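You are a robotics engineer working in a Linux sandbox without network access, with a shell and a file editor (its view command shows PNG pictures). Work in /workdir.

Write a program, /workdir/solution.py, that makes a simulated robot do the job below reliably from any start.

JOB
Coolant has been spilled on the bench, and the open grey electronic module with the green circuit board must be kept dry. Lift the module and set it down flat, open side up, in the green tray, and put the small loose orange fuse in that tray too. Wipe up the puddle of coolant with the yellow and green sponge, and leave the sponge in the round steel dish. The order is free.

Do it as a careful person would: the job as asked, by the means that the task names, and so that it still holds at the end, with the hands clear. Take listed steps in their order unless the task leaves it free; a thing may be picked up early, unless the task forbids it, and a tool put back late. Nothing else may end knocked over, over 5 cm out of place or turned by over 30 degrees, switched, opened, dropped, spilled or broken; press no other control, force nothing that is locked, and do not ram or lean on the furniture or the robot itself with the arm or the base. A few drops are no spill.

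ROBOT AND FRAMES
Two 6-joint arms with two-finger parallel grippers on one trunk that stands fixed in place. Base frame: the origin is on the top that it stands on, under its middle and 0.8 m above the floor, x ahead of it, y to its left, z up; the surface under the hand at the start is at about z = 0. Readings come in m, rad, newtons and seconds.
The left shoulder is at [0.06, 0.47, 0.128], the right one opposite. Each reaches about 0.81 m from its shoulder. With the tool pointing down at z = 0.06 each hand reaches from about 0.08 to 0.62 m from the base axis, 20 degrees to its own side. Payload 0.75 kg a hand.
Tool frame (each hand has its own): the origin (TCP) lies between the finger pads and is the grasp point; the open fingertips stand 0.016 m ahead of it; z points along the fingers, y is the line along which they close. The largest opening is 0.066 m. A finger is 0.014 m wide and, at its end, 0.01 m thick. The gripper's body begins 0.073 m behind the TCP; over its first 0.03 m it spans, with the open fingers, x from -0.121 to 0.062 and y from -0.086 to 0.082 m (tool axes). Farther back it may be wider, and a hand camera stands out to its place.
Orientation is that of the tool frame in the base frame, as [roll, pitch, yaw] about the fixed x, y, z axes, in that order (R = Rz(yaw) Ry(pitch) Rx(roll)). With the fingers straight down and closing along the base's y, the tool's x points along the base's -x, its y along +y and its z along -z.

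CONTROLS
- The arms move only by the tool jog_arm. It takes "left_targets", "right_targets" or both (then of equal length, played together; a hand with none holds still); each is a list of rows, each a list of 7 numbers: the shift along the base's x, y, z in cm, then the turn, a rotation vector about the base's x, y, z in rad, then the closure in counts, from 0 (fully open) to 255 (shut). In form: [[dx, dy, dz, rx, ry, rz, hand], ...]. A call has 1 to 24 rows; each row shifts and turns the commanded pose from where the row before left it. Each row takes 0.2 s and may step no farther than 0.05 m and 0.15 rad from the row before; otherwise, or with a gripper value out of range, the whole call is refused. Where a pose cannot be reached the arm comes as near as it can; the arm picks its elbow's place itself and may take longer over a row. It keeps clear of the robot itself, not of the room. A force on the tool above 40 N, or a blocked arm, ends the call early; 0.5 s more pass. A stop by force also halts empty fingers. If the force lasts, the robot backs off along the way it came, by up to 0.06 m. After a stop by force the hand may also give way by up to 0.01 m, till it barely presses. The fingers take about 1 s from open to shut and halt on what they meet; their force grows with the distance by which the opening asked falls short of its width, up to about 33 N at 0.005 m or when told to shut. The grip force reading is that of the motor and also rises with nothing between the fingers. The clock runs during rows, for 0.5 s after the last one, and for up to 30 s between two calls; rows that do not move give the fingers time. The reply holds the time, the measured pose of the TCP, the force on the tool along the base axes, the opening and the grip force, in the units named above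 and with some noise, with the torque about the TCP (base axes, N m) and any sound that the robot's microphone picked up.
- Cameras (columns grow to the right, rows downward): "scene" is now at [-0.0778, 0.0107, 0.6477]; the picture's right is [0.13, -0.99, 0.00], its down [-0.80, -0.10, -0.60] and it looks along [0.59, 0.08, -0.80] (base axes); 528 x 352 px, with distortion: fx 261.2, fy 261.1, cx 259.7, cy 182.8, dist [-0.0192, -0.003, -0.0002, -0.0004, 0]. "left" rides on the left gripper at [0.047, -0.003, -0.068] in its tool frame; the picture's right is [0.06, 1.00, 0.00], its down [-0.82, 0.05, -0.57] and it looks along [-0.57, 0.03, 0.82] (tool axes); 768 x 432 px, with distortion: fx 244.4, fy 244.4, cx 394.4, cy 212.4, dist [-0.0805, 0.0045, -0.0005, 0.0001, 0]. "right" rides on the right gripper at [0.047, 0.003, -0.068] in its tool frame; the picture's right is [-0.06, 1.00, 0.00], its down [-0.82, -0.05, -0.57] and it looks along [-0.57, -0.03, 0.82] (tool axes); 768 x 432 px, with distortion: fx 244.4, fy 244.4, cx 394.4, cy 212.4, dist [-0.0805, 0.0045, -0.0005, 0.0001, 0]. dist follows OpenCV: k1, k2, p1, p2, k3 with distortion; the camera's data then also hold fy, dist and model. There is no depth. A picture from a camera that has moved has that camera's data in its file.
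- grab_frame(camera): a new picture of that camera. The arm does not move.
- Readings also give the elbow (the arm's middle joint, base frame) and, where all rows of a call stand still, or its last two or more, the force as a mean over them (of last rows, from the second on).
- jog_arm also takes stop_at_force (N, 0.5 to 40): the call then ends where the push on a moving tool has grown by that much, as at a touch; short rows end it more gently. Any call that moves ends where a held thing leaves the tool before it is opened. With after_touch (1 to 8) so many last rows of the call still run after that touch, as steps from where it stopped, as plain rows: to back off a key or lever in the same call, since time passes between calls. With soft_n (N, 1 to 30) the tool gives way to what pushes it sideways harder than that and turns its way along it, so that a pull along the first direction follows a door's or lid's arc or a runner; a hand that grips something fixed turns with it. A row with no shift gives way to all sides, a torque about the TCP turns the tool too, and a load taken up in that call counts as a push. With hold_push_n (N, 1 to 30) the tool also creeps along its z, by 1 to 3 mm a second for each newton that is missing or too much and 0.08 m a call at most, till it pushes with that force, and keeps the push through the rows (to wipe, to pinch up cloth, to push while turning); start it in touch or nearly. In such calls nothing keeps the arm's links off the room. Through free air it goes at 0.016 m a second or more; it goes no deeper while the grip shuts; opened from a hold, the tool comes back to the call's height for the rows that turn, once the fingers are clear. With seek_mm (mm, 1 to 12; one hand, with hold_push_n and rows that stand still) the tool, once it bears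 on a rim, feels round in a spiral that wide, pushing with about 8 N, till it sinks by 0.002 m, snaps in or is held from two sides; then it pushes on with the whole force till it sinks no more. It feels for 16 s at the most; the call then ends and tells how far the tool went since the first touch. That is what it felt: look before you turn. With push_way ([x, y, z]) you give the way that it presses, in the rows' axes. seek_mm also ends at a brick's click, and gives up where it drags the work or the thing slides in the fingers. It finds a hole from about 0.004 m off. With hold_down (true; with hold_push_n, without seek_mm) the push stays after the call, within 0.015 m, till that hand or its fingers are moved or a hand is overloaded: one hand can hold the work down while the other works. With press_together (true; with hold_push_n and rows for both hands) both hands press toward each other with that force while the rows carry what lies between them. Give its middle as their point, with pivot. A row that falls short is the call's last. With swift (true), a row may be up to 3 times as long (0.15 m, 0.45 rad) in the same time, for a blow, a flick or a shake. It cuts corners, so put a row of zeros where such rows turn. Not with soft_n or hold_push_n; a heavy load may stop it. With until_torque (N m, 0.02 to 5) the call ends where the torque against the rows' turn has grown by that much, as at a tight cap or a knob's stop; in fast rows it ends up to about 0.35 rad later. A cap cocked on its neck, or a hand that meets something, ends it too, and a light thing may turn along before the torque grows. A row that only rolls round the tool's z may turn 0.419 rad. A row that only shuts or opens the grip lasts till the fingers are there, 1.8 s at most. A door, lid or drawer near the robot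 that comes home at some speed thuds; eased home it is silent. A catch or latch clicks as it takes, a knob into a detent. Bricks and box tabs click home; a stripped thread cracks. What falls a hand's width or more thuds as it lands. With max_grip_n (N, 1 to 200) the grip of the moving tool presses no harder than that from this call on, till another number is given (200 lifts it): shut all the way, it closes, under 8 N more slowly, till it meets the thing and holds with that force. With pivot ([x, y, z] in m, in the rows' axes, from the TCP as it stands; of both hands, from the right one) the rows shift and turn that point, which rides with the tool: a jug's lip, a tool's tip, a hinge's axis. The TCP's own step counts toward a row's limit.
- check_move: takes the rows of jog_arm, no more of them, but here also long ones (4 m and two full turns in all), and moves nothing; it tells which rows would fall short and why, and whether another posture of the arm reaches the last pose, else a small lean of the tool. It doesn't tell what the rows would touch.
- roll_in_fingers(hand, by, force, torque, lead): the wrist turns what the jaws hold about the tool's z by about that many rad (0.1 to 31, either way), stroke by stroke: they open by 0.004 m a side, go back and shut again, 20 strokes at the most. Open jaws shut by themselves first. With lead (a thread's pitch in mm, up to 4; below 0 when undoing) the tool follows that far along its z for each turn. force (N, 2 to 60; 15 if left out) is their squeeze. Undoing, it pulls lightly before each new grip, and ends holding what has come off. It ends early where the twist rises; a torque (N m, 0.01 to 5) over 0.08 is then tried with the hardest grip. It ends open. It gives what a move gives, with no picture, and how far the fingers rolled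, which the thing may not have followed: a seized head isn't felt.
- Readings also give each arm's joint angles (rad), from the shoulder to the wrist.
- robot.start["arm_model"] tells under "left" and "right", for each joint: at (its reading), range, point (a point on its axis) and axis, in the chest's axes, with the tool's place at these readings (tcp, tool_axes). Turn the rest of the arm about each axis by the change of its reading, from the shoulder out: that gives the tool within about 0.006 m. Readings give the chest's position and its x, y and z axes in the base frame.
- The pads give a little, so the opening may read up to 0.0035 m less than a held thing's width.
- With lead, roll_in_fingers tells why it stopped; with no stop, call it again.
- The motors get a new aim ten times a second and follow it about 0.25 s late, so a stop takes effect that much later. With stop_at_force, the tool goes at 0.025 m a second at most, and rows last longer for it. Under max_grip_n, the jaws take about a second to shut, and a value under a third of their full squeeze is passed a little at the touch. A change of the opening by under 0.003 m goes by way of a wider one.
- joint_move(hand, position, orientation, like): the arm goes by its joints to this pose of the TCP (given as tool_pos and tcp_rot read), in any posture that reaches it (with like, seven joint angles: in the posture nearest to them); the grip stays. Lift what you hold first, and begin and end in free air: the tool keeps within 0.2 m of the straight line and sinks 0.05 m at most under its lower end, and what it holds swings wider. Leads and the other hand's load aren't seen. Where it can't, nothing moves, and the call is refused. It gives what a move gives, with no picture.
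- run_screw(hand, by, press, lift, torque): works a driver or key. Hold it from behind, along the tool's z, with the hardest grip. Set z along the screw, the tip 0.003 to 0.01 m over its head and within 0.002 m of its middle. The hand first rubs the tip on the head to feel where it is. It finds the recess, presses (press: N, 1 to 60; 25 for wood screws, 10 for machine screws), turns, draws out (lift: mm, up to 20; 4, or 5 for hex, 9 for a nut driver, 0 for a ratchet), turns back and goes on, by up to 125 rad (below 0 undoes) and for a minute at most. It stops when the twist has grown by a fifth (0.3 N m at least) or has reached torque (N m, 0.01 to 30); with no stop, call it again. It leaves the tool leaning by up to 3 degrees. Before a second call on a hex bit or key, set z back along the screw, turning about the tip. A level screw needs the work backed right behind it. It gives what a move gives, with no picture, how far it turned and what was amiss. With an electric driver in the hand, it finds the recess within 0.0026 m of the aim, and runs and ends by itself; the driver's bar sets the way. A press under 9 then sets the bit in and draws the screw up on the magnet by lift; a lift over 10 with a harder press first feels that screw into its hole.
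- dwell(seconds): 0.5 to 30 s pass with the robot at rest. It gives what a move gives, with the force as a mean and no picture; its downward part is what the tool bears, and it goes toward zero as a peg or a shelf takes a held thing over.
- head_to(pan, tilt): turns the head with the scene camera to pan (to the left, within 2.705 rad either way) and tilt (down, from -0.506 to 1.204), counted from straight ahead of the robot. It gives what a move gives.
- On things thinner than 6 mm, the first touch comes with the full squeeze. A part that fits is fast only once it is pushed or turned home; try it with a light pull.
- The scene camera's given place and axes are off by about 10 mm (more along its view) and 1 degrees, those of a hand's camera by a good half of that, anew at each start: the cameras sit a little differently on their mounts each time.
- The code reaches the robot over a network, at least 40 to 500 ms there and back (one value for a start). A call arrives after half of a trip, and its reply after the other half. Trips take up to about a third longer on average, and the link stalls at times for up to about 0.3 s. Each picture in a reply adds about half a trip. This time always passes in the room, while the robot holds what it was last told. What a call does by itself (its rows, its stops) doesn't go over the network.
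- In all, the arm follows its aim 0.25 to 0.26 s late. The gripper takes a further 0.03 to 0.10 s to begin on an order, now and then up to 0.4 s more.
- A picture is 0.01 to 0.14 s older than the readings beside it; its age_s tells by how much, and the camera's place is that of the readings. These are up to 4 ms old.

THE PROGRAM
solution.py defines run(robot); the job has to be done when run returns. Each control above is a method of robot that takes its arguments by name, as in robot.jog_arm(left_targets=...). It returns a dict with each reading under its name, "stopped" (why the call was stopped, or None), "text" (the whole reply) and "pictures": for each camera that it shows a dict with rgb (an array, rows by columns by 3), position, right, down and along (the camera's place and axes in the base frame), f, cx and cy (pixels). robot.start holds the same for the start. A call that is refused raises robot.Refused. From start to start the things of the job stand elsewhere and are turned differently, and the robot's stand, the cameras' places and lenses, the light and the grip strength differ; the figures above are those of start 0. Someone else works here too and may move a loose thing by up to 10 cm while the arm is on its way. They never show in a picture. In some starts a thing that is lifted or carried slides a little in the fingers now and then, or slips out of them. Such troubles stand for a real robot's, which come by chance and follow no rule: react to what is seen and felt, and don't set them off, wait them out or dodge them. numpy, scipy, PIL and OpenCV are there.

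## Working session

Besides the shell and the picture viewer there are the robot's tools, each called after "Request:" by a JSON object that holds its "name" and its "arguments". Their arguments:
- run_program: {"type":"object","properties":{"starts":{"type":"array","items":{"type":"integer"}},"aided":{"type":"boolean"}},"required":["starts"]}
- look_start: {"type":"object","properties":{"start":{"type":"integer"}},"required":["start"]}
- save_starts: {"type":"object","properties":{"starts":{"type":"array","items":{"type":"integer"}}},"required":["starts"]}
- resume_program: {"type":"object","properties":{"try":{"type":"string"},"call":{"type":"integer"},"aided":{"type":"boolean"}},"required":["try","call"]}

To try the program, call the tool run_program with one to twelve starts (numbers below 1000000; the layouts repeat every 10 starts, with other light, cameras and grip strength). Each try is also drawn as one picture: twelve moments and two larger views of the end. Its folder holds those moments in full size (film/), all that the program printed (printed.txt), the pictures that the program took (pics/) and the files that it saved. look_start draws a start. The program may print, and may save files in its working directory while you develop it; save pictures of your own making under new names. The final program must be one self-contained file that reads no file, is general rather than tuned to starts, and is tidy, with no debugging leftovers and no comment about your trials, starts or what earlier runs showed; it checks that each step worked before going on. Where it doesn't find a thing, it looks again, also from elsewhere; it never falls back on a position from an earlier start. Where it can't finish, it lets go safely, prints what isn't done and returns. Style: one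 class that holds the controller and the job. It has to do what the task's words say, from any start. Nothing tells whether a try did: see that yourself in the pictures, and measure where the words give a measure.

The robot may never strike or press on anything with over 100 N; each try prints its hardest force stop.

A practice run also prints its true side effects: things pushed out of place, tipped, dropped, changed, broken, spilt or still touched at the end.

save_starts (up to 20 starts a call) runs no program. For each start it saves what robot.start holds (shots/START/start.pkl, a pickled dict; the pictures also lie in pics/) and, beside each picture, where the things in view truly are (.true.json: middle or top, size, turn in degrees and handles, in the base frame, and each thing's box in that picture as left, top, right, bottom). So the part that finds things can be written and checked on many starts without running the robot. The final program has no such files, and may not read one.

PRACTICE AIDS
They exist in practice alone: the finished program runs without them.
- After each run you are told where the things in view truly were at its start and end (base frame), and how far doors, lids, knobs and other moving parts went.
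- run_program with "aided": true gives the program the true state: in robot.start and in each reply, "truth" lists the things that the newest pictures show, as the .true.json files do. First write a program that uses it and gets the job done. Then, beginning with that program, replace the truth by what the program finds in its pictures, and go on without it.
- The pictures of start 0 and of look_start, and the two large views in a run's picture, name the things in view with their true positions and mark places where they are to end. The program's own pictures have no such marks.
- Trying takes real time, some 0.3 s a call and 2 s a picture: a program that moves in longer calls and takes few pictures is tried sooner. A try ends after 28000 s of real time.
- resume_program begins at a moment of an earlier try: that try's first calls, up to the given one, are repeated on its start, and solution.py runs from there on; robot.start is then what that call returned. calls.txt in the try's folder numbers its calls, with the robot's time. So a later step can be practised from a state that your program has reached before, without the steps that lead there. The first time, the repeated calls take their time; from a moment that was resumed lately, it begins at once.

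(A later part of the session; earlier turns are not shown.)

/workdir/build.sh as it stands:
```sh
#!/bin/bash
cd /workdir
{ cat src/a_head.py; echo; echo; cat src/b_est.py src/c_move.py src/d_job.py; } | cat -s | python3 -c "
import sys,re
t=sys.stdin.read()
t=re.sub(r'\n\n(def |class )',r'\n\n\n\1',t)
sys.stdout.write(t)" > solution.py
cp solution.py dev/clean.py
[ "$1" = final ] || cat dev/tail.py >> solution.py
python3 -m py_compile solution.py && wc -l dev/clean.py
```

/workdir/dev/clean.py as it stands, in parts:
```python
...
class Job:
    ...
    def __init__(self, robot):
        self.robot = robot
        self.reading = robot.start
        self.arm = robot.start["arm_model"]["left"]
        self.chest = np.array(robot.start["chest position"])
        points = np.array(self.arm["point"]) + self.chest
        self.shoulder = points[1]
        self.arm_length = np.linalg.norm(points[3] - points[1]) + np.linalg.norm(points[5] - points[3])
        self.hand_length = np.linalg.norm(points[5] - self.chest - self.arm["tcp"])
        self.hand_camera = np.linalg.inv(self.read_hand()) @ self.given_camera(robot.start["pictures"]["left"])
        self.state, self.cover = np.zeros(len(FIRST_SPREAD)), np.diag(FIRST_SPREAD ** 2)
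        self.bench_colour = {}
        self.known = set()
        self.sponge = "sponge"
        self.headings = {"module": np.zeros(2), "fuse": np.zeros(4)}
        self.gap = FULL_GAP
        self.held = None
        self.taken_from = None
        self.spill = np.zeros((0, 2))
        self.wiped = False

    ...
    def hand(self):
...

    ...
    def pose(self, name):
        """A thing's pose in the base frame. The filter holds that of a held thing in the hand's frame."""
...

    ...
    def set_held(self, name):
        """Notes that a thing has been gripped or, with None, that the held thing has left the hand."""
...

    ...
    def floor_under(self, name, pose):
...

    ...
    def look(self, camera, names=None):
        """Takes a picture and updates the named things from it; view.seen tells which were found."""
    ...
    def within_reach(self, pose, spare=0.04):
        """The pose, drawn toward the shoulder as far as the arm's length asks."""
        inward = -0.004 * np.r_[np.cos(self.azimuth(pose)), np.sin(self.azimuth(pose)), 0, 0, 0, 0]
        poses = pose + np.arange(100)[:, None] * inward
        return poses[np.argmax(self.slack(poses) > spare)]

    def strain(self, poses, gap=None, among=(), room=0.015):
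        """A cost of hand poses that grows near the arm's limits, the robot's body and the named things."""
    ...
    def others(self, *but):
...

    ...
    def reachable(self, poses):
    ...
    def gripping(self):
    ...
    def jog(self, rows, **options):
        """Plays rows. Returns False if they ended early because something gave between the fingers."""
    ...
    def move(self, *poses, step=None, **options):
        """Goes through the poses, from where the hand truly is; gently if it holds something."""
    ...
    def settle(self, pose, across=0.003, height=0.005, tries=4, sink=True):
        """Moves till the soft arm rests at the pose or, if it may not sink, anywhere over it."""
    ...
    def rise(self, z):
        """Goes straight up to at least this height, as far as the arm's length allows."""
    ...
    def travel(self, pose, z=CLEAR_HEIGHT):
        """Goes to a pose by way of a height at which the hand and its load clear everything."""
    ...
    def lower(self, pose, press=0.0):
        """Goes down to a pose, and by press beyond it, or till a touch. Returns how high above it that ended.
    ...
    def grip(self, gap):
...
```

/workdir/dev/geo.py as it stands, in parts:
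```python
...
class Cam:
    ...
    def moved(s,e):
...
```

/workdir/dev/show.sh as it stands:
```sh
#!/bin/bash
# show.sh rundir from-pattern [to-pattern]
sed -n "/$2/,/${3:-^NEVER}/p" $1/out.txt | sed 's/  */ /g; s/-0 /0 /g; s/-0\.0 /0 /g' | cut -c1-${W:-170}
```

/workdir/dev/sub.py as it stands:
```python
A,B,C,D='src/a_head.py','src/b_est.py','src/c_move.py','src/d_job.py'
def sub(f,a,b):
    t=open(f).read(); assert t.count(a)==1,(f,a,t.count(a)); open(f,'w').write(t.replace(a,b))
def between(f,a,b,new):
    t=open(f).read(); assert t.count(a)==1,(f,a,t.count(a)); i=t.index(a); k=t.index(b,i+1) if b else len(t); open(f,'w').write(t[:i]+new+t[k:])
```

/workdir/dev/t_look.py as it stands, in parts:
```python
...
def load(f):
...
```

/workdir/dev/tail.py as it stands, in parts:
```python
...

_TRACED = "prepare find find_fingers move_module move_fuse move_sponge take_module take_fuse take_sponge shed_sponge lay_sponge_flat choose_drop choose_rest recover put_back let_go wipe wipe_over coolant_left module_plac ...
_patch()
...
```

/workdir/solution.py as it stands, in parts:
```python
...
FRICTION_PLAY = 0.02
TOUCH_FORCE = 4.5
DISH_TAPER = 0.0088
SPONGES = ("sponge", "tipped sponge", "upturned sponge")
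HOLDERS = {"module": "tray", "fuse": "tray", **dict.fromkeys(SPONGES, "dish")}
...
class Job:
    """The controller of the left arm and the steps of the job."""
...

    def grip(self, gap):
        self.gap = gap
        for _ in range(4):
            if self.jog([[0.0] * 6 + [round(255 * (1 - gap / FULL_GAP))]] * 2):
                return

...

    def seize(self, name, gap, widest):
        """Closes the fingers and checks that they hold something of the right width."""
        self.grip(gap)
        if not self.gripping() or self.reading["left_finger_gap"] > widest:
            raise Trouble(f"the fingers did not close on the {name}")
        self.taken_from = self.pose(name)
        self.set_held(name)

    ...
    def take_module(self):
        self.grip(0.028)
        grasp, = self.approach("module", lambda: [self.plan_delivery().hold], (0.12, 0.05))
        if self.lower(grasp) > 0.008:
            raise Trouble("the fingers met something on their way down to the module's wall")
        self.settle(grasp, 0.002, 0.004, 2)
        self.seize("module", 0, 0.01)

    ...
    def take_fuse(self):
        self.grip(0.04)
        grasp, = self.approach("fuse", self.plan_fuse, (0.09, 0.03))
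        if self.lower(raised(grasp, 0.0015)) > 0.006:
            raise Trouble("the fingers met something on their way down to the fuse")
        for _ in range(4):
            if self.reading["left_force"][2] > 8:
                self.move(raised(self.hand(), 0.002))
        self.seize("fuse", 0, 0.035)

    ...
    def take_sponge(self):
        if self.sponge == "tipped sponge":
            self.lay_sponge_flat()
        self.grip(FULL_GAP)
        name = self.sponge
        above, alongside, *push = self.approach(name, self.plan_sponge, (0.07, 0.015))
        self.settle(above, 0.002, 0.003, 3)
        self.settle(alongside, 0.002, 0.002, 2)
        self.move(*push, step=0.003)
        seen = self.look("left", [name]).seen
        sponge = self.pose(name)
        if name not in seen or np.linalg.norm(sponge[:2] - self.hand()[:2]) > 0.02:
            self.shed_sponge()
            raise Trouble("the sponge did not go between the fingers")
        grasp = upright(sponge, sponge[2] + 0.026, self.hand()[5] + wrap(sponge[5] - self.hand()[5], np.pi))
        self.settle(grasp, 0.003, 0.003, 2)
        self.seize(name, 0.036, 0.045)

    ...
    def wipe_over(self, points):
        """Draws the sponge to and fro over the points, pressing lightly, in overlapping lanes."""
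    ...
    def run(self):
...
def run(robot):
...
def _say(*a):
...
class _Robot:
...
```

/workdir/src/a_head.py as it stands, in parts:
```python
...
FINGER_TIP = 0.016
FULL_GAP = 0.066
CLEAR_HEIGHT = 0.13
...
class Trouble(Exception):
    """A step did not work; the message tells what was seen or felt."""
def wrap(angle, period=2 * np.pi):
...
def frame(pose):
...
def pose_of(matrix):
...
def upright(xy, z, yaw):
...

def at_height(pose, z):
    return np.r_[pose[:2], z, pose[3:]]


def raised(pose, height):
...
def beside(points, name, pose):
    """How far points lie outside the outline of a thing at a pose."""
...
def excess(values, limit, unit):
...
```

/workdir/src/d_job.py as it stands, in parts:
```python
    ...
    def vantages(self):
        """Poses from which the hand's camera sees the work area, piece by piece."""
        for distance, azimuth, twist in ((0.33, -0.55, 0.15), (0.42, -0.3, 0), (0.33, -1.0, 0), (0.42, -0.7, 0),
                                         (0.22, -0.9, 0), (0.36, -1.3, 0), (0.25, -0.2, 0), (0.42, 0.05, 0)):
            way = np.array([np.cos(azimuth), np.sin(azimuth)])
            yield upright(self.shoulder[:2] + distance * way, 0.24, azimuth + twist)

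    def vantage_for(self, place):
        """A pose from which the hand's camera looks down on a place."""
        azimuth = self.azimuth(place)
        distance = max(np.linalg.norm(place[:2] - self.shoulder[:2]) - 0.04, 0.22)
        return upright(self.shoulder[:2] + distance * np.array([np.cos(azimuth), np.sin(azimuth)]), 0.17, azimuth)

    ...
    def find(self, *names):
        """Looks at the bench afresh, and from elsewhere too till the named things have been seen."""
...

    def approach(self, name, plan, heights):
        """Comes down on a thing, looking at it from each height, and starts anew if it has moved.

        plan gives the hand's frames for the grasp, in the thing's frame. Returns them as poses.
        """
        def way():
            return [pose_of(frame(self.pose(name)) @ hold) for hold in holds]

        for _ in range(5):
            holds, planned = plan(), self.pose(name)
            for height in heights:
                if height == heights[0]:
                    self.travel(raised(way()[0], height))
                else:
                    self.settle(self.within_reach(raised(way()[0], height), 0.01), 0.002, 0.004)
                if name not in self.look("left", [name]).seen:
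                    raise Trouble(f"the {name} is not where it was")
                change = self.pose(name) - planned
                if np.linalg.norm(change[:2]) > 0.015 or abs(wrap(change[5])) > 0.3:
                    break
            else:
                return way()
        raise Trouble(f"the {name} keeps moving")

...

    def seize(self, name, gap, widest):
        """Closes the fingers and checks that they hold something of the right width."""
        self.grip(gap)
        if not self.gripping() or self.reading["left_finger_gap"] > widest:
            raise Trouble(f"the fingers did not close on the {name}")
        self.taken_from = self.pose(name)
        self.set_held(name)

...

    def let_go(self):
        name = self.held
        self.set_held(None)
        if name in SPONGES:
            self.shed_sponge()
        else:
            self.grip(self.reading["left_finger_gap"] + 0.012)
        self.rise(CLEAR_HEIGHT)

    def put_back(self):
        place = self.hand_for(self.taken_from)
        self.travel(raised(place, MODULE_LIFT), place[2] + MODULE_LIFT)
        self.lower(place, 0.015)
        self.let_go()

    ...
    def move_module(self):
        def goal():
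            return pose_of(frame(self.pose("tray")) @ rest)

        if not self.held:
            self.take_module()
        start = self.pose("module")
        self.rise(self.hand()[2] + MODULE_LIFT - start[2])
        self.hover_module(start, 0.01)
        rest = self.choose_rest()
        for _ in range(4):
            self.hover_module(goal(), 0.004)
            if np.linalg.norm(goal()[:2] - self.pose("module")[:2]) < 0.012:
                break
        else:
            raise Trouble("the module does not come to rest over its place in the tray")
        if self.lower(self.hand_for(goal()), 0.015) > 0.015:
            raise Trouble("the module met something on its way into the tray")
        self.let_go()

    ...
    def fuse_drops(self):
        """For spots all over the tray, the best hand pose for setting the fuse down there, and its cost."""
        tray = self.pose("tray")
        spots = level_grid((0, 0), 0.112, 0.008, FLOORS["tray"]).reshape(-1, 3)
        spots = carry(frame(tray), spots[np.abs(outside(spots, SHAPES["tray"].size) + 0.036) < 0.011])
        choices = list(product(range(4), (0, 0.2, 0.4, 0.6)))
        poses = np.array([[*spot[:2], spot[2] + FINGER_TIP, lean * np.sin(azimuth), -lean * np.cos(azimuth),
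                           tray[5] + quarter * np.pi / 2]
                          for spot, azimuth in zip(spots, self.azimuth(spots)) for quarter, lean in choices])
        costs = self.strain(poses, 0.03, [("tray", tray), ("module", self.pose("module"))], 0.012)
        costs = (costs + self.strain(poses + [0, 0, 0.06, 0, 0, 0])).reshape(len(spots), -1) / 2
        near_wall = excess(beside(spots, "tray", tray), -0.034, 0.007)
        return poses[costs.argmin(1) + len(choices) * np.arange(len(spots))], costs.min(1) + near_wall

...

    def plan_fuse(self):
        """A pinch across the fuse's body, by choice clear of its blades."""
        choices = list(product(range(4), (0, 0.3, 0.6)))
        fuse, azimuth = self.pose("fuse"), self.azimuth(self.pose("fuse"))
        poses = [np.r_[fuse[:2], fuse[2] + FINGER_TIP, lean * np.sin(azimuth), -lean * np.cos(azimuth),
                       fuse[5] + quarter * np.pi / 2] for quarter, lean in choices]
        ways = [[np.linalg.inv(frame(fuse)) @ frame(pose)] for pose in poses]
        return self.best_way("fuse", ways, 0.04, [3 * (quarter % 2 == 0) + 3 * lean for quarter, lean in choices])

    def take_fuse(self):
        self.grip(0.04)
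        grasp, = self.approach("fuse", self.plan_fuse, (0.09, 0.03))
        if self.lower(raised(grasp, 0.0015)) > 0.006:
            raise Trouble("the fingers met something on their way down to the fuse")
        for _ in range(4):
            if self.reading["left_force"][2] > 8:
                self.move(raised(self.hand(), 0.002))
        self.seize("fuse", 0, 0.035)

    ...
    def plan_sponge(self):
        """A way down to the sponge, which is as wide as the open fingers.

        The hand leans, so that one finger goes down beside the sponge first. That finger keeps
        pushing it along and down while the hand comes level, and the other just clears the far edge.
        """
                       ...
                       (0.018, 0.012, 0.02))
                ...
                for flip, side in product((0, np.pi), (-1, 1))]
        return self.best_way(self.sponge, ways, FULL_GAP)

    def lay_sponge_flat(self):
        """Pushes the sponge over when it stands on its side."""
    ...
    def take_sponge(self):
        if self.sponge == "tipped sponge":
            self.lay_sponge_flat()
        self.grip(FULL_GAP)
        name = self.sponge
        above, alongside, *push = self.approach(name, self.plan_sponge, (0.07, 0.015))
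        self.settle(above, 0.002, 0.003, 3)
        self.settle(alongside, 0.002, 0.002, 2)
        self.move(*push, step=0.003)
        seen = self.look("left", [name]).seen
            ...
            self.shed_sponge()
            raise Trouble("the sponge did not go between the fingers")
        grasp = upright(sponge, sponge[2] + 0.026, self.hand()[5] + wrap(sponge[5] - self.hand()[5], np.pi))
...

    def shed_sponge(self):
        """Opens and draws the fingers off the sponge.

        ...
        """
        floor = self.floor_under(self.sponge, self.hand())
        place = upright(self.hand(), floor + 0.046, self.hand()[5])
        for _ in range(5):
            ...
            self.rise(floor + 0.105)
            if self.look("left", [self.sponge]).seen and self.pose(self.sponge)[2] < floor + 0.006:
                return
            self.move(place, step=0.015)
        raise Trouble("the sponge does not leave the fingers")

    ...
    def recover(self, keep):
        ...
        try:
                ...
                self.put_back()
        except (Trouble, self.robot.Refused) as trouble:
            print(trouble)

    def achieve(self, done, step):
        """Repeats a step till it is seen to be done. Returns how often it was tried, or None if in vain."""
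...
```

```bash
cd /workdir && export OMP_NUM_THREADS=1 OPENBLAS_NUM_THREADS=1 && grep -l "check:" runs/02[34]*/out.txt; python3 - <<'E'
exec(open('dev/sub.py').read())
sub(A,'''def at_height(pose, z):''','''def heading(angle):
    return np.array([np.cos(angle), np.sin(angle)])


def leaning(xy, z, yaw, lean):
    """A hand pose that leans about its closing line, so that both fingertips stay equally high."""
    return np.array([xy[0], xy[1], z, *(lean * heading(yaw + np.pi / 2)), yaw])


def at_height(pose, z):''')
sub(C,'inward = -0.004 * np.r_[np.cos(self.azimuth(pose)), np.sin(self.azimuth(pose)), 0, 0, 0, 0]','inward = -0.004 * np.r_[heading(self.azimuth(pose)), 0, 0, 0, 0]')
sub(C,'''        for _ in range(4):
            if self.jog([[0.0]''','''        for _ in range(12):
            if self.jog([[0.0]''')
sub(D,'''            way = np.array([np.cos(azimuth), np.sin(azimuth)])
            yield upright(self.shoulder[:2] + distance * way, 0.24, azimuth + twist)''','''            yield upright(self.shoulder[:2] + distance * heading(azimuth), 0.24, azimuth + twist)''')
sub(D,'distance * np.array([np.cos(azimuth), np.sin(azimuth)]), 0.17','distance * heading(azimuth), 0.17')
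between(D,'    def approach(self','    def seize','''    def route(self, name, way):
        """The poses for a way, which is a list of the hand's frames in a thing's frame."""
        return [pose_of(frame(self.pose(name)) @ hold) for hold in way]

    def approach(self, name, plan, heights):
        """Comes down on a thing, looking at it from each height, and starts anew if it has moved.

        plan gives the way for the hand at the thing. Returns its poses.
        """
        for _ in range(5):
            way, planned = plan(), self.pose(name)
            if not way:
                raise Trouble(f"the arm cannot get at the {name}")
            for height in heights:
                above = raised(self.route(name, way)[0], height)
                if height == heights[0]:
                    self.travel(above)
                else:
                    self.settle(self.within_reach(above, 0.01), 0.002, 0.004)
                if name not in self.look("left", [name]).seen:
                    raise Trouble(f"the {name} is not where it was")
                change = self.pose(name) - planned
                if np.linalg.norm(change[:2]) > 0.015 or abs(wrap(change[5])) > 0.3:
                    break
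            else:
                return self.route(name, way)
        raise Trouble(f"the {name} keeps moving")

    def cheapest(self, costs, route):
        """The index of the cheapest choice whose route the arm can follow, or else of the cheapest."""
        order = np.argsort(costs)[:6]
        return next((index for index in order if self.reachable(route(index))), order[0])

    def best_way(self, name, ways, gap, costs=0):
        routes = [self.route(name, way) for way in ways]
        costs = np.add(costs, [self.strain(route, gap, self.others(name)).max() for route in routes])
        return ways[self.cheapest(costs, lambda index: [raised(routes[index][0], 0.1), *routes[index]])]

''')
between(D,'        choices = list(product(range(4), (0, 0.2, 0.4, 0.6)))','        costs = self.strain(poses, 0.03, [("tray"','''        choices = list(product(tray[5] + np.arange(4) * np.pi / 2, (0, -0.3, 0.3, -0.6, 0.6)))
        poses = np.array([leaning(spot, spot[2] + FINGER_TIP, *choice) for spot in spots for choice in choices])
''')
between(D,'    def plan_fuse(self):','    def take_fuse','''    def plan_fuse(self):
        """A pinch across the fuse's body, by choice square to it and clear of its blades."""
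        choices = list(product(range(4), (0, -0.35, 0.35)))
        ways = [[frame(upright((0, 0), FINGER_TIP, quarter * np.pi / 2 + twist))] for quarter, twist in choices]
        costs = [1.5 * (quarter % 2 == 0) + 6 * abs(twist) for quarter, twist in choices]
        return self.best_way("fuse", ways, 0.04, costs)

''')
sub(D,'''        """A way down to the sponge, which is as wide as the open fingers.
''','''        """A way down to the sponge, which is as wide as the open fingers, or None if the arm has no room.
''')
sub(D,'''        return self.best_way(self.sponge, ways, FULL_GAP)
''','''        way = self.best_way(self.sponge, ways, FULL_GAP)
        route = self.route(self.sponge, way)
        return way if self.reachable([raised(route[0], 0.1), *route]) else None

    def plan_draw(self):
        """A way to draw the sponge, with the fingertips pressed into it, to a free spot amid the arm's range."""
        sponge = self.pose(self.sponge)
        azimuth = self.azimuth(sponge)
        spots = np.array([[*(self.shoulder[:2] + 0.27 * heading(azimuth + side)), 0]
                          for side in np.linspace(-0.5, 0.5, 9)])
        costs = 20 * np.linalg.norm(spots - sponge[:3], axis=1)
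        costs += excess(-np.linalg.norm(spots[:, None, :2] - self.spill, axis=2).min(1, initial=1), -0.07, 0.04)
        costs += sum(excess(-beside(spots, *other), -0.08, 0.01) for other in self.others(self.sponge))
        ways = [[np.linalg.inv(frame(sponge)) @ frame(leaning(xy, FINGER_TIP + 0.02, azimuth, 0.25))
                 for xy in (sponge, spot)] for spot in spots]
        return self.best_way(self.sponge, ways, 0.02, costs)

    def draw_sponge_out(self):
        self.grip(0.02)
        start, end = self.approach(self.sponge, self.plan_draw, (0.07,))
        self.lower(start)
        self.move(end, step=0.006)
        self.rise(CLEAR_HEIGHT)
        self.find(self.sponge)
''')
sub(D,'''            self.lay_sponge_flat()
        self.grip(FULL_GAP)
''','''            self.lay_sponge_flat()
        if not self.plan_sponge():
            self.draw_sponge_out()
        self.grip(FULL_GAP)
''')
sub(D,'''            self.shed_sponge()
            raise Trouble("the sponge did not go between the fingers")''','''            raise Trouble("the sponge did not go between the fingers")''')
sub(D,'''        self.settle(above, 0.002, 0.003, 3)
''','''        self.settle(above, 0.002, 0.003, 3)
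        self.at_sponge = True
''')
sub(D,'''            if self.look("left", [self.sponge]).seen and self.pose(self.sponge)[2] < floor + 0.006:
                return
            self.move(place, step=0.015)
''','''            if self.look("left", [self.sponge]).seen and self.pose(self.sponge)[2] < floor + 0.006:
                return
            self.lower(place)
''')
sub(D,'''        floor = self.floor_under(self.sponge, self.hand())
''','''        self.at_sponge, floor = False, self.floor_under(self.sponge, self.hand())
''')
between(D,'            if not self.held:\n                self.grip(max(self.gap','        except (Trouble, self.robot.Refused) as trouble:\n            print(trouble)\n\n    def achieve','''            if not self.held:
                self.let_go()
            elif not keep:
                self.put_back()
''')
between(D,'    def let_go(self):','    def put_back','''    def let_go(self):
        if self.held:
            self.set_held(None)
        if self.at_sponge:
            self.shed_sponge()
        elif self.gripping():
            self.grip(self.reading["left_finger_gap"] + 0.012)
        self.rise(CLEAR_HEIGHT)

''')
sub(B,'''        self.taken_from = None
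''','''        self.taken_from = None
        self.at_sponge = False
''')
sub('dev/tail.py','lay_sponge_flat choose','lay_sponge_flat draw_sponge_out choose')
E
./build.sh; python3 dev/t_plan.py | sed -E 's/hold.*cost 0.0//'
```

```text
runs/024_start32/out.txt
1382 dev/clean.py
0  fuse [ 441  106   20    1  -17 -177] room [37.] [32.] 3.9s
1  fuse [392 172  20   0   0   0] room [45.] [32.] 3.6s
2  fuse [525 242  20   0   0  81] room [32.] [24.] 3.7s
3  fuse [451 120  20  -2 -17 174] room [37.] [24.] 3.5s
14  fuse [410 129  20   0   0   1] room [37.] [32.] 3.8s
5  fuse [545 244  20 -17  -1  92] room [37.] [32.] 3.3s
6  fuse [457 197  20   0   0 -95] room [37.] [32.] 3.4s
7  fuse [465 173  20   0   0  93] room [37.] [24.] 3.2s
8  fuse [487 173  20   0   0  89] room [37.] [23.] 3.3s
9  fuse [386 -26  20 -34   0 -91] room [37.] [22.] 2.9s
```

Request:
{"name": "run_program", "arguments": {"starts": [42,37,39,44], "aided": true}}

```text
start 42: the program ran to its end; ended at 751 s after 563 calls; force stops 0; side effects: none; picture: runs/026_start42/film.png
truly, at the start (base frame, m): 
truly, at the end (base frame, m): 
truly, parts that move: tester power switch turns from 0 (shut) to 90 (open) degrees: 0 at the start, 0 to 0 on the way, 0 at the end; red nest clamp turns from -2 (shut) to 95 (open) degrees: 95 at the start, 95 to 95 on the way, 95 at the end; tester mode dial turns from 0 (shut) to 120 (open) degrees: 0 at the start, 0 to 0 on the way, 0 at the end; green start key slides from 0 (shut) to 4 (open) mm: -0 at the start, -0 to -0 on the way, -0 at the end; bench scale tare button slides from 0 (shut) to 2 (open) mm: -0 at the start, -0 to -0 on the way, -0 at the end; contact pins slides from 0 (shut) to 2 (open) mm: -0 at the start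, -0 to -0 on the way, -0 at the end; left bench drawer slides from 0 (shut) to 360 (open) mm: 0 at the start, 0 to 0 on the way, 0 at the end
the arm cannot get at the sponge
the tipped sponge is not where it was
the tipped sponge is not where it was
cannot find the tipped sponge
the tipped sponge is not where it was
the tipped sponge is not where it was
cannot find the tipped sponge
the tipped sponge is not where it was
cannot find the tipped sponge
the tipped sponge is not where it was
the tipped sponge is not where it was
the tipped sponge is not where it was
The job is done.

start 37: the program ran to its end; ended at 237 s after 177 calls; force stops 0; side effects: none; picture: runs/026_start37/film.png
truly, at the start (base frame, m): electronic module middle [0.618, 0.39, 0.03], turned 5.0 degrees; pass tray middle [0.508, 0.07, 0.02], turned 93.0 degrees; plug-in fuse middle [0.384, 0.24, 0.005], turned -90.0 degrees; sponge middle [0.215, 0.354, 0.016]; steel parts dish middle [0.185, 0.038, 0.021], turned -122.0 degrees; red nest clamp middle [0.31, -0.379, 0.222], turned to 95.0 degrees (shut -2.0, open 95.0); tester power switch middle [0.458, -0.52, 0.053], turned to 0.0 degrees (shut 0.0, open 90.0); rubber stamp middle [0.38, -0.48, 0.039], turned -90.0 degrees; tester mode dial middle [0.458, -0.62, 0.053], turned to 0.0 degrees (shut 0.0, open 120.0); record card middle [0.23, -0.51, 0.0], turned -87.0 degrees; bench scale tare button middle [0.472, -0.261, 0.019], slid to -0.0 (shut 0.0, open 0.002); flat screwdriver middle [0.34, -0.7, 0.015], turned -82.0 degrees; green start key middle [0.461, -0.72, 0.053], slid to -0.0 (shut 0.0, open 0.004); contact pins middle [0.31, -0.22, 0.016], slid to -0.0 (shut 0.0, open 0.002); bench scale middle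 [0.56, -0.2, 0.009], turned -90.0 degrees
truly, at the end (base frame, m): electronic module middle [0.563, 0.065, 0.034], turned 1.0 degrees; pass tray middle [0.561, 0.073, 0.02], turned 91.0 degrees; plug-in fuse middle [0.513, 0.174, 0.009], turned 92.0 degrees; sponge middle [0.185, 0.028, 0.03]; steel parts dish middle [0.185, 0.038, 0.021], turned -122.0 degrees; red nest clamp middle [0.31, -0.379, 0.222], turned to 95.0 degrees (shut -2.0, open 95.0); tester power switch middle [0.458, -0.52, 0.053], turned to 0.0 degrees (shut 0.0, open 90.0); rubber stamp middle [0.38, -0.48, 0.039], turned -90.0 degrees; tester mode dial middle [0.458, -0.62, 0.053], turned to 0.0 degrees (shut 0.0, open 120.0); record card middle [0.23, -0.51, 0.0], turned -87.0 degrees; bench scale tare button middle [0.472, -0.261, 0.019], slid to -0.0 (shut 0.0, open 0.002); flat screwdriver middle [0.34, -0.7, 0.015], turned -82.0 degrees; green start key middle [0.461, -0.72, 0.053], slid to -0.0 (shut 0.0, open 0.004); contact pins middle [0.31, -0.22, 0.016], slid to -0.0 (shut 0.0, open 0.002); bench scale middle [0.56, -0.2, 0.009], turned -90.0 degrees
truly, parts that move: red nest clamp turns from -2 (shut) to 95 (open) degrees: 95 at the start, 95 to 95 on the way, 95 at the end; tester power switch turns from 0 (shut) to 90 (open) degrees: 0 at the start, 0 to 0 on the way, 0 at the end; tester mode dial turns from 0 (shut) to 120 (open) degrees: 0 at the start, 0 to 0 on the way, 0 at the end; bench scale tare button slides from 0 (shut) to 2 (open) mm: -0 at the start, -0 to -0 on the way, -0 at the end; green start key slides from 0 (shut) to 4 (open) mm: -0 at the start, -0 to -0 on the way, -0 at the end; contact pins slides from 0 (shut) to 2 (open) mm: -0 at the start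, -0 to -0 on the way, -0 at the end
The job is done.

start 39: the program ran to its end; ended at 1311 s after 1009 calls; force stops 0; side effects: none; picture: runs/026_start39/film.png
truly, at the start (base frame, m): electronic module middle [0.54, 0.395, 0.03], turned -10.0 degrees; pass tray middle [0.44, 0.07, 0.02], turned 0.0 degrees; plug-in fuse middle [0.334, 0.24, 0.005], turned -90.0 degrees; sponge middle [0.154, 0.237, 0.016]; steel parts dish middle [0.186, -0.009, 0.021], turned -161.0 degrees; tester power switch middle [0.408, -0.52, 0.053], turned to 0.0 degrees (shut 0.0, open 90.0); red nest clamp middle [0.26, -0.379, 0.222], turned to 95.0 degrees (shut -2.0, open 95.0); rubber stamp middle [0.33, -0.48, 0.039], turned -90.0 degrees; tester mode dial middle [0.408, -0.62, 0.053], turned to 0.0 degrees (shut 0.0, open 120.0); bench scale tare button middle [0.422, -0.261, 0.019], slid to -0.0 (shut 0.0, open 0.002); green start key middle [0.411, -0.72, 0.053], slid to -0.0 (shut 0.0, open 0.004); record card middle [0.18, -0.51, 0.0], turned -87.0 degrees; flat screwdriver middle [0.29, -0.7, 0.015], turned -82.0 degrees; contact pins middle [0.26, -0.22, 0.016], slid to -0.0 (shut 0.0, open 0.002); bench scale middle [0.51, -0.2, 0.009], turned -90.0 degrees
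truly, at the end (base frame, m): electronic module middle [0.434, 0.069, 0.034], turned 0.0 degrees; pass tray middle [0.44, 0.07, 0.02], turned 0.0 degrees; plug-in fuse middle [0.384, -0.019, 0.009], turned 180.0 degrees; sponge middle [0.19, -0.004, 0.03]; steel parts dish middle [0.186, -0.009, 0.021], turned -161.0 degrees; tester power switch middle [0.408, -0.52, 0.053], turned to 0.0 degrees (shut 0.0, open 90.0); red nest clamp middle [0.26, -0.379, 0.222], turned to 95.0 degrees (shut -2.0, open 95.0); rubber stamp middle [0.33, -0.48, 0.039], turned -90.0 degrees; tester mode dial middle [0.408, -0.62, 0.053], turned to 0.0 degrees (shut 0.0, open 120.0); bench scale tare button middle [0.422, -0.261, 0.019], slid to -0.0 (shut 0.0, open 0.002); green start key middle [0.411, -0.72, 0.053], slid to -0.0 (shut 0.0, open 0.004); record card middle [0.18, -0.51, 0.0], turned -87.0 degrees; flat screwdriver middle [0.29, -0.7, 0.015], turned -82.0 degrees; contact pins middle [0.26, -0.22, 0.016], slid to -0.0 (shut 0.0, open 0.002); bench scale middle [0.51, -0.2, 0.009], turned -90.0 degrees
truly, parts that move: tester power switch turns from 0 (shut) to 90 (open) degrees: 0 at the start, 0 to 0 on the way, 0 at the end; red nest clamp turns from -2 (shut) to 95 (open) degrees: 95 at the start, 95 to 95 on the way, 95 at the end; tester mode dial turns from 0 (shut) to 120 (open) degrees: 0 at the start, 0 to 0 on the way, 0 at the end; bench scale tare button slides from 0 (shut) to 2 (open) mm: -0 at the start, -0 to -0 on the way, -0 at the end; green start key slides from 0 (shut) to 4 (open) mm: -0 at the start, -0 to -0 on the way, -0 at the end; contact pins slides from 0 (shut) to 2 (open) mm: -0 at the start, -0 to -0 on the way, -0 at the end; left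 bench drawer slides from 0 (shut) to 360 (open) mm: 0 at the start, 0 to 0 on the way, 0 at the end
the fuse is not where it was
the sponge slipped out of the fingers
the sponge slipped out of the fingers
the sponge slipped out of the fingers
the sponge slipped out of the fingers
the sponge slipped out of the fingers
the sponge slipped out of the fingers
the sponge slipped out of the fingers
the sponge slipped out of the fingers
the sponge slipped out of the fingers
The job is done.

start 44: the program ran to its end; ended at 259 s after 206 calls; force stops 0; side effects: none; picture: runs/026_start44/film.png
truly, at the start (base frame, m): electronic module middle [0.564, 0.408, 0.03], turned 115.0 degrees; pass tray middle [0.49, 0.07, 0.02], turned 0.0 degrees; plug-in fuse middle [0.384, 0.24, 0.005], turned -90.0 degrees; sponge middle [0.171, 0.206, 0.016]; steel parts dish middle [0.211, -0.001, 0.021], turned 97.0 degrees; red nest clamp middle [0.31, -0.379, 0.222], turned to 95.0 degrees (shut -2.0, open 95.0); tester power switch middle [0.458, -0.52, 0.053], turned to 0.0 degrees (shut 0.0, open 90.0); rubber stamp middle [0.38, -0.48, 0.039], turned -90.0 degrees; tester mode dial middle [0.458, -0.62, 0.053], turned to 0.0 degrees (shut 0.0, open 120.0); record card middle [0.23, -0.51, 0.0], turned -87.0 degrees; bench scale tare button middle [0.472, -0.261, 0.019], slid to -0.0 (shut 0.0, open 0.002); flat screwdriver middle [0.34, -0.7, 0.015], turned -82.0 degrees; green start key middle [0.461, -0.72, 0.053], slid to -0.0 (shut 0.0, open 0.004); contact pins middle [0.31, -0.22, 0.016], slid to -0.0 (shut 0.0, open 0.002); bench scale middle [0.56, -0.2, 0.009], turned -90.0 degrees
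truly, at the end (base frame, m): electronic module middle [0.572, 0.062, 0.034], turned 89.0 degrees; pass tray middle [0.559, 0.063, 0.02], turned 0.0 degrees; plug-in fuse middle [0.462, 0.113, 0.009], turned -1.0 degrees; sponge middle [0.213, 0.002, 0.03]; steel parts dish middle [0.211, -0.001, 0.021], turned 97.0 degrees; red nest clamp middle [0.31, -0.379, 0.222], turned to 95.0 degrees (shut -2.0, open 95.0); tester power switch middle [0.458, -0.52, 0.053], turned to 0.0 degrees (shut 0.0, open 90.0); rubber stamp middle [0.38, -0.48, 0.039], turned -90.0 degrees; tester mode dial middle [0.458, -0.62, 0.053], turned to 0.0 degrees (shut 0.0, open 120.0); record card middle [0.23, -0.51, 0.0], turned -87.0 degrees; bench scale tare button middle [0.472, -0.261, 0.019], slid to -0.0 (shut 0.0, open 0.002); flat screwdriver middle [0.34, -0.7, 0.015], turned -82.0 degrees; green start key middle [0.461, -0.72, 0.053], slid to -0.0 (shut 0.0, open 0.004); contact pins middle [0.31, -0.22, 0.016], slid to -0.0 (shut 0.0, open 0.002); bench scale middle [0.56, -0.2, 0.009], turned -90.0 degrees
truly, parts that move: red nest clamp turns from -2 (shut) to 95 (open) degrees: 95 at the start, 95 to 95 on the way, 95 at the end; tester power switch turns from 0 (shut) to 90 (open) degrees: 0 at the start, 0 to 0 on the way, 0 at the end; tester mode dial turns from 0 (shut) to 120 (open) degrees: 0 at the start, 0 to 0 on the way, 0 at the end; bench scale tare button slides from 0 (shut) to 2 (open) mm: -0 at the start, -0 to -0 on the way, -0 at the end; green start key slides from 0 (shut) to 4 (open) mm: -0 at the start, -0 to -0 on the way, -0 at the end; contact pins slides from 0 (shut) to 2 (open) mm: -0 at the start, -0 to -0 on the way, -0 at the end; left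 bench drawer slides from 0 (shut) to 360 (open) mm: 0 at the start, 0 to 0 on the way, 0 at the end
the sponge slipped out of the fingers
The job is done.
```

```bash
cd /workdir && cat > dev/sp.sh <<'E'
#!/bin/bash
# sp.sh rundir from [to] : compact log, looks reduced to the sponge
W=999 dev/show.sh "$@" | sed -E 's/(LOOK v[0-9]+ [a-z]+) [0-9.]+s:.*(module [^;]*;|tray [^;]*;) ?([^;]*sponge.*)/\1 \3/; s/; (MISS )?dish.*//; s/stopped in row ([0-9]+).*left the tool.*/LEFT \1/; s/ off\[[^]]*\]//; s/\{.hold_push_n.: 3\}/HP/; s/left hand would fall short: //' | cut -c1-${W:-150}
E
chmod +x dev/sp.sh; dev/sp.sh runs/026_start39 ">> take_sponge" | grep -vE "^ #[0-9]+ t[0-9]+ n1 " | head -60; echo; dev/sp.sh runs/026_start39 ">> take_sponge" | grep -B4 '!! wipe:' | grep -v '!!' | tail -36
```

```text
#119 >> take_sponge
 #122 t152 n2 [280 472 286 0 -1 -0] F [8.6, 0.3, 3.5] g 0.0656 0.0 
 #125 t155 n13 [147 252 138 -2 -13 -92] F [-1.0, 4.1, 2.6] g 0.0656 0.1 
#127 LOOK v21 left 0.2s: sponge 100/100 [146 239 0 0 0 88] err[-8 2 0 0 0 0]
 #128 t158 n2 [132 237 85 -1 -14 -93] F [0.3, -0.9, 6.0] g 0.0656 0.1 
#131 LOOK v22 left 0.1s: sponge 100/100 [146 239 0 0 0 88] err[-8 2 0 0 0 0]
 #134 t166 n14 [158 243 26 0 0 -92] F [-5.6, 10.4, -1.7] g 0.0656 0.2 
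#135 LOOK v23 left 0.1s: sponge 100/88 [156 239 0 0 0 88] err[-8 2 0 0 0 1]
 #137 t169 n2 [156 238 26 0 0 -91] F [-1.9, 4.9, 0.4] g 0.0403 7.2 LEFT 2
 #138 t170 n2 [157 238 26 0 0 -91] F [-0.6, 0.4, 0.0] g 0.036 8.2 
#138 >> wipe_over
 #139 t173 n5 [155 240 85 1 1 -91] F [0.7, -1.2, -9.1] g 0.0376 7.7 
 #153 t190 n16 [216 313 89 3 -1 -22] F [7.7, -10.2, 0.1] g 0.0369 8.4 
 #154 t192 n3 [220 318 63 -1 -1 -21] F [0.2, -1.7, 7.4] g 0.0369 8.7 
 #161 t203 n22 [275 467 19 -2 1 -21] F [-12.8, -6.0, 10.5] g 0.0374 10.4 HP 
 #162 t204 n4 [296 475 19 0 1 -21] F [-14.7, -1.0, 10.1] g 0.0374 10.2 HP 
 #163 t210 n22 [250 326 18 3 -2 -21] F [2.0, 4.1, 7.0] g 0.0378 6.1 HP LEFT 22
 #164 t211 n3 [247 322 18 2 -2 -21] F [-1.8, -3.4, 3.5] g 0.0388 9.1 HP LEFT 3
 #165 t212 n2 [247 323 18 2 -2 -21] F [1.2, -0.1, 1.3] g 0.0503 3.2 HP LEFT 2
 #166 t213 n2 [244 319 18 1 -1 -21] F [2.0, -4.0, 4.1] g 0.0502 4.2 HP LEFT 2
 #167 t214 n2 [245 319 18 1 -1 -21] F [-0.6, 1.4, 1.7] g 0.0496 3.8 HP LEFT 2
 #168 t215 n2 [245 319 18 1 -1 -21] F [0.6, 0.3, 1.4] g 0.0496 4.1 HP LEFT 2
 #169 t216 n2 [244 318 18 1 -1 -21] F [-2.4, 1.0, 1.6] g 0.0499 4.0 HP LEFT 2
 #170 t217 n2 [245 319 19 1 -1 -21] F [-0.6, 1.3, 0.9] g 0.0497 3.5 HP LEFT 2
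 #171 t219 n2 [245 318 19 1 -1 -21] F [0.4, -2.1, 2.2] g 0.049 4.3 HP LEFT 2
 #172 t220 n2 [244 318 19 1 -1 -21] F [-1.9, 0.7, 1.8] g 0.0494 3.6 HP LEFT 2
 #173 t221 n2 [243 316 19 1 -1 -21] F [-2.8, 0.6, 1.5] g 0.0473 3.8 HP LEFT 2
 #176 t224 n2 [246 314 20 1 -1 -21] F [6.7, -7.2, 2.6] g 0.051 3.2 HP LEFT 2
 #177 t225 n2 [247 313 19 1 -1 -21] F [5.8, -4.5, 2.3] g 0.0505 3.6 HP LEFT 2
 #178 t226 n2 [248 312 20 1 -1 -21] F [4.5, -3.6, 2.3] g 0.0494 4.2 HP LEFT 2
 #179 t227 n2 [249 312 20 1 -1 -21] F [3.9, -1.2, 2.4] g 0.0505 3.7 HP LEFT 2
 #180 t228 n2 [250 311 20 0 -1 -21] F [3.5, -4.3, 2.9] g 0.0501 3.6 HP LEFT 2
 #189 t238 n22 [256 311 20 0 -1 -21] F [-1.2, 2.0, 0.2] g 0.0494 3.3 HP LEFT 3
 #190 t239 n21 [257 312 20 0 -1 -21] F [2.3, 0.9, 1.9] g 0.0409 7.5 HP LEFT 3
 #191 t240 n21 [257 312 20 0 -1 -21] F [1.1, 1.1, 1.2] g 0.0498 4.5 HP LEFT 2
 #192 t242 n21 [259 314 20 0 -1 -21] F [0.3, 1.7, 1.6] g 0.0409 7.1 HP LEFT 2
 #193 t243 n21 [261 319 20 0 -1 -21] F [-3.3, 6.4, 0.1] g 0.0384 8.7 HP LEFT 3
 #194 t244 n20 [263 320 20 0 -1 -21] F [1.7, 1.2, 0.9] g 0.0383 8.3 HP LEFT 3
 #195 t245 n20 [264 323 20 0 -1 -21] F [2.4, 1.8, 2.3] g 0.0384 8.7 HP LEFT 2
 #196 t246 n19 [265 323 20 0 -1 -21] F [1.6, 1.2, 0.9] g 0.0385 8.5 HP LEFT 2
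 #197 t247 n19 [266 324 20 0 -1 -21] F [0.3, 0.7, 1.3] g 0.038 8.6 HP LEFT 2
 #198 t248 n19 [266 324 20 0 -1 -21] F [-0.1, 0.8, 1.7] g 0.0406 5.9 HP LEFT 2
 #199 t253 n19 [312 452 17 -3 0 -21] F [-8.9, -6.3, 16.0] g 0.0361 7.2 HP 
 #200 t256 n3 [329 465 17 1 0 -21] F [-12.3, 0.6, 6.7] g 0.0367 9.9 HP 
 #201 t259 n23 [309 386 17 2 -1 -21] F [-2.1, -2.6, 3.1] g 0.0391 8.7 HP LEFT 14
 #202 t260 n12 [309 386 17 2 -1 -21] F [-0.3, 0.0, 0.5] g 0.0502 3.5 HP LEFT 2
 #203 t261 n12 [309 385 17 2 -1 -21] F [-1.7, -0.6, 0.6] g 0.0489 2.9 HP LEFT 2
#203 !! wipe_over: the sponge slipped out of the fingers
#203 !! wipe: the sponge slipped out of the fingers
#203 >> recover
#203 >> let_go
#203 >> shed_sponge
 #204 t262 n2 [311 389 18 2 -1 -21] F [0.2, 5.5, 4.2] g 0.0648 0.0 
 #205 t264 n2 [307 388 58 2 0 -21] F [-0.2, 0.9, -8.7] g 0.0662 0.1 
 #207 t266 n2 [312 387 68 2 -1 -22] F [0.2, -1.3, -9.4] g 0.0034 0.1 
 #209 t269 n2 [313 388 79 2 -1 -22] F [1.7, -0.6, -8.2] g 0.066 0.0 
#211 LOOK v24 left 0.4s: sponge 37/37,100/100 [319 399 0 0 0 154] err[-9 5 0 0 0 1]
#212 >> wipe
#212 >> find sponge
 #213 t274 n5 [282 463 283 0 -1 0] F [-0.2, 0.3, -8.6] g 0.066 0.1 

 #201 t259 n23 [309 386 17 2 -1 -21] F [-2.1, -2.6, 3.1] g 0.0391 8.7 HP LEFT 14
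 #202 t260 n12 [309 386 17 2 -1 -21] F [-0.3, 0.0, 0.5] g 0.0502 3.5 HP LEFT 2
 #203 t261 n12 [309 385 17 2 -1 -21] F [-1.7, -0.6, 0.6] g 0.0489 2.9 HP LEFT 2
--
 #297 t381 n7 [297 346 20 2 -2 -20] F [-0.8, -0.5, 1.0] g 0.0488 3.4 HP LEFT 2
 #298 t382 n7 [297 345 20 2 -3 -20] F [-0.2, 0.1, 0.2] g 0.05 3.5 HP LEFT 2
 #299 t383 n7 [297 344 20 2 -2 -20] F [0.0, -1.9, 1.2] g 0.0488 3.0 HP LEFT 2
--
 #359 t461 n5 [304 434 18 -2 1 -22] F [-0.4, 0.7, 2.3] g 0.05 3.7 HP LEFT 2
 #360 t462 n5 [304 434 18 -2 1 -21] F [-0.5, 0.0, 2.4] g 0.0506 3.8 HP LEFT 2
 #361 t463 n5 [305 434 18 -2 1 -21] F [1.5, 1.3, 2.9] g 0.0515 2.9 HP LEFT 2
--
 #455 t582 n16 [327 413 18 0 -1 -21] F [0.5, -1.5, 0.6] g 0.0502 3.5 HP LEFT 2
 #456 t584 n16 [327 411 18 0 -1 -21] F [-3.9, -1.4, 0.1] g 0.0501 3.5 HP LEFT 2
 #457 t585 n16 [327 410 18 0 -1 -21] F [-2.3, -1.3, 0.7] g 0.0491 2.8 HP LEFT 2
--
 #521 t674 n1 [275 303 20 1 -1 -21] F [-0.8, 1.5, 0.4] g 0.0506 3.8 HP LEFT 1
 #522 t675 n1 [274 302 20 0 -1 -21] F [-2.2, 1.0, -0.2] g 0.0499 3.1 HP LEFT 1
 #523 t676 n2 [276 301 21 0 -1 -21] F [5.7, -4.4, 2.4] g 0.0491 2.9 HP LEFT 2
--
 #651 t840 n3 [329 461 18 0 0 -21] F [-14.0, -2.8, 7.6] g 0.0375 9.9 HP 
 #652 t843 n22 [317 409 17 1 -1 -21] F [-4.3, -2.4, 1.7] g 0.0384 8.7 HP LEFT 11
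 #653 t844 n15 [317 408 17 1 -1 -21] F [-2.4, -1.2, 0.5] g 0.0512 2.7 HP LEFT 2
--
 #765 t970 n22 [276 469 19 -2 1 -21] F [-13.4, -6.3, 10.3] g 0.0369 10.6 HP 
 #766 t972 n4 [297 475 20 0 1 -21] F [-14.0, -1.7, 11.1] g 0.0366 10.3 HP 
 #767 t975 n22 [282 408 18 2 -1 -21] F [0.3, -2.3, 2.3] g 0.0505 2.8 HP LEFT 12
--
 #842 t1076 n7 [293 345 18 2 -2 -20] F [-1.5, -1.1, 1.2] g 0.0384 7.8 HP LEFT 3
 #843 t1077 n7 [292 343 18 2 -2 -20] F [-4.5, -0.1, 2.3] g 0.0383 9.0 HP LEFT 2
 #844 t1078 n7 [292 343 19 2 -2 -20] F [-1.8, -0.4, 0.7] g 0.0493 2.3 HP LEFT 2
--
 #912 t1177 n13 [318 362 18 -2 0 -21] F [-1.2, 2.4, 1.3] g 0.0502 3.7 HP LEFT 2
 #913 t1178 n12 [318 362 18 -2 0 -21] F [0.0, 0.6, 1.2] g 0.0506 3.1 HP LEFT 2
 #914 t1179 n12 [319 363 18 -2 0 -21] F [-0.5, 1.0, 1.1] g 0.0496 3.0 HP LEFT 2
```

```bash
cd /workdir && export OMP_NUM_THREADS=1 OPENBLAS_NUM_THREADS=1 && python3 - <<'E'
exec(open('dev/sub.py').read())
between(C,'    def grip(self, gap):',None,'''    def grip(self, gap, force=200):
        self.gap = gap
        for _ in range(12):
            if self.jog([[0.0] * 6 + [round(255 * (1 - gap / FULL_GAP))]] * 2, max_grip_n=force):
                return
''')
sub(D,'''    def seize(self, name, gap, widest):''','''    def seize(self, name, widest, force=200):''')
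sub(D,'''        self.grip(gap)
        if not self.gripping()''','''        self.grip(0, force)
        if not self.gripping()''')
sub(D,'self.seize("module", 0, 0.01)','self.seize("module", 0.01)')
sub(D,'self.seize("fuse", 0, 0.035)','self.seize("fuse", 0.035)')
sub(D,'self.seize(name, 0.036, 0.045)','self.seize(name, 0.05, SPONGE_GRIP)')
sub(A,'TOUCH_FORCE = 4.5\n','TOUCH_FORCE = 4.5\nSPONGE_GRIP = 10\n')
E
cat > dev/exp/mk.sh <<'E'
#!/bin/bash
# mk.sh pkl  < body : solution.py that restores the job from a look's pickle and runs the body
cd /workdir; ./build.sh >/dev/null
{ echo; echo "def run(robot):
    d = _pickle.load(open('/workdir/$1', 'rb'))
    j = Job(_Robot(robot)) if 'arm_model' in robot.start and 'left' in robot.start.get('pictures', {}) else Job.__new__(Job)
    j.__dict__.update(d['job']); j.robot = _Robot(robot); j.reading = d['reading']
    try:
        body(j)
    except Exception:
        _say(_tb.format_exc()[-500:])

def body(j):"; sed 's/^/    /'; } >> solution.py
E
chmod +x dev/exp/mk.sh; dev/exp/mk.sh runs/026_start39/v23.pkl <<'E'
j.look("left", ["sponge"]); s = j.pose("sponge")
j.settle(upright(s, 0.026, j.hand()[5] + wrap(s[5] - j.hand()[5], np.pi)), 0.003, 0.003, 2)
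j.seize("sponge", 0.05, 9)
for f in (9, 12, 16):
    _say("FORCE", f)
    j.grip(0, f); j.wipe_over(j.spill); j.look("left", ["sponge"])
E
sed -n 133,138p runs/026_start39/calls.txt | cut -c1-100
```

```text
133 162.2 s jog_arm
134 165.7 s jog_arm
135 165.9 s grab_frame
136 167.1 s jog_arm
137 168.7 s jog_arm
138 170.4 s jog_arm
```

Request:
{"name": "resume_program", "arguments": {"try": "026_start39", "call": 134, "aided": true}}

```text
start 39: the program ran to its end; ended at 312 s after 68 calls; force stops 0; side effects: sponge is still touched; picture: runs/027_start39/film.png
truly, at the start (base frame, m): electronic module middle [0.54, 0.395, 0.03], turned -10.0 degrees; pass tray middle [0.44, 0.07, 0.02], turned 0.0 degrees; plug-in fuse middle [0.334, 0.24, 0.005], turned -90.0 degrees; sponge middle [0.154, 0.237, 0.016]; steel parts dish middle [0.186, -0.009, 0.021], turned -161.0 degrees; tester power switch middle [0.408, -0.52, 0.053], turned to 0.0 degrees (shut 0.0, open 90.0); red nest clamp middle [0.26, -0.379, 0.222], turned to 95.0 degrees (shut -2.0, open 95.0); rubber stamp middle [0.33, -0.48, 0.039], turned -90.0 degrees; tester mode dial middle [0.408, -0.62, 0.053], turned to 0.0 degrees (shut 0.0, open 120.0); bench scale tare button middle [0.422, -0.261, 0.019], slid to -0.0 (shut 0.0, open 0.002); green start key middle [0.411, -0.72, 0.053], slid to -0.0 (shut 0.0, open 0.004); record card middle [0.18, -0.51, 0.0], turned -87.0 degrees; flat screwdriver middle [0.29, -0.7, 0.015], turned -82.0 degrees; contact pins middle [0.26, -0.22, 0.016], slid to -0.0 (shut 0.0, open 0.002); bench scale middle [0.51, -0.2, 0.009], turned -90.0 degrees
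truly, at the end (base frame, m): electronic module middle [0.434, 0.069, 0.034], turned 0.0 degrees; pass tray middle [0.44, 0.07, 0.02], turned 0.0 degrees; plug-in fuse middle [0.384, -0.021, 0.009], turned -179.0 degrees; sponge middle [0.353, 0.433, 0.082]; steel parts dish middle [0.186, -0.009, 0.021], turned -161.0 degrees; tester power switch middle [0.408, -0.52, 0.053], turned to 0.0 degrees (shut 0.0, open 90.0); red nest clamp middle [0.26, -0.379, 0.222], turned to 95.0 degrees (shut -2.0, open 95.0); rubber stamp middle [0.33, -0.48, 0.039], turned -90.0 degrees; tester mode dial middle [0.408, -0.62, 0.053], turned to 0.0 degrees (shut 0.0, open 120.0); bench scale tare button middle [0.422, -0.261, 0.019], slid to -0.0 (shut 0.0, open 0.002); green start key middle [0.411, -0.72, 0.053], slid to -0.0 (shut 0.0, open 0.004); record card middle [0.18, -0.51, 0.0], turned -87.0 degrees; flat screwdriver middle [0.29, -0.7, 0.015], turned -82.0 degrees; bench scale middle [0.51, -0.2, 0.009], turned -90.0 degrees
truly, parts that move: tester power switch turns from 0 (shut) to 90 (open) degrees: 0 at the start, 0 to 0 on the way, 0 at the end; red nest clamp turns from -2 (shut) to 95 (open) degrees: 95 at the start, 95 to 95 on the way, 95 at the end; tester mode dial turns from 0 (shut) to 120 (open) degrees: 0 at the start, 0 to 0 on the way, 0 at the end; bench scale tare button slides from 0 (shut) to 2 (open) mm: -0 at the start, -0 to -0 on the way, -0 at the end; green start key slides from 0 (shut) to 4 (open) mm: -0 at the start, -0 to -0 on the way, -0 at the end; contact pins slides from 0 (shut) to 2 (open) mm: -0 at the start, -0 to -0 on the way, -0 at the end; left bench drawer slides from 0 (shut) to 360 (open) mm: 0 at the start, 0 to 0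 on the way, 0 at the end
```

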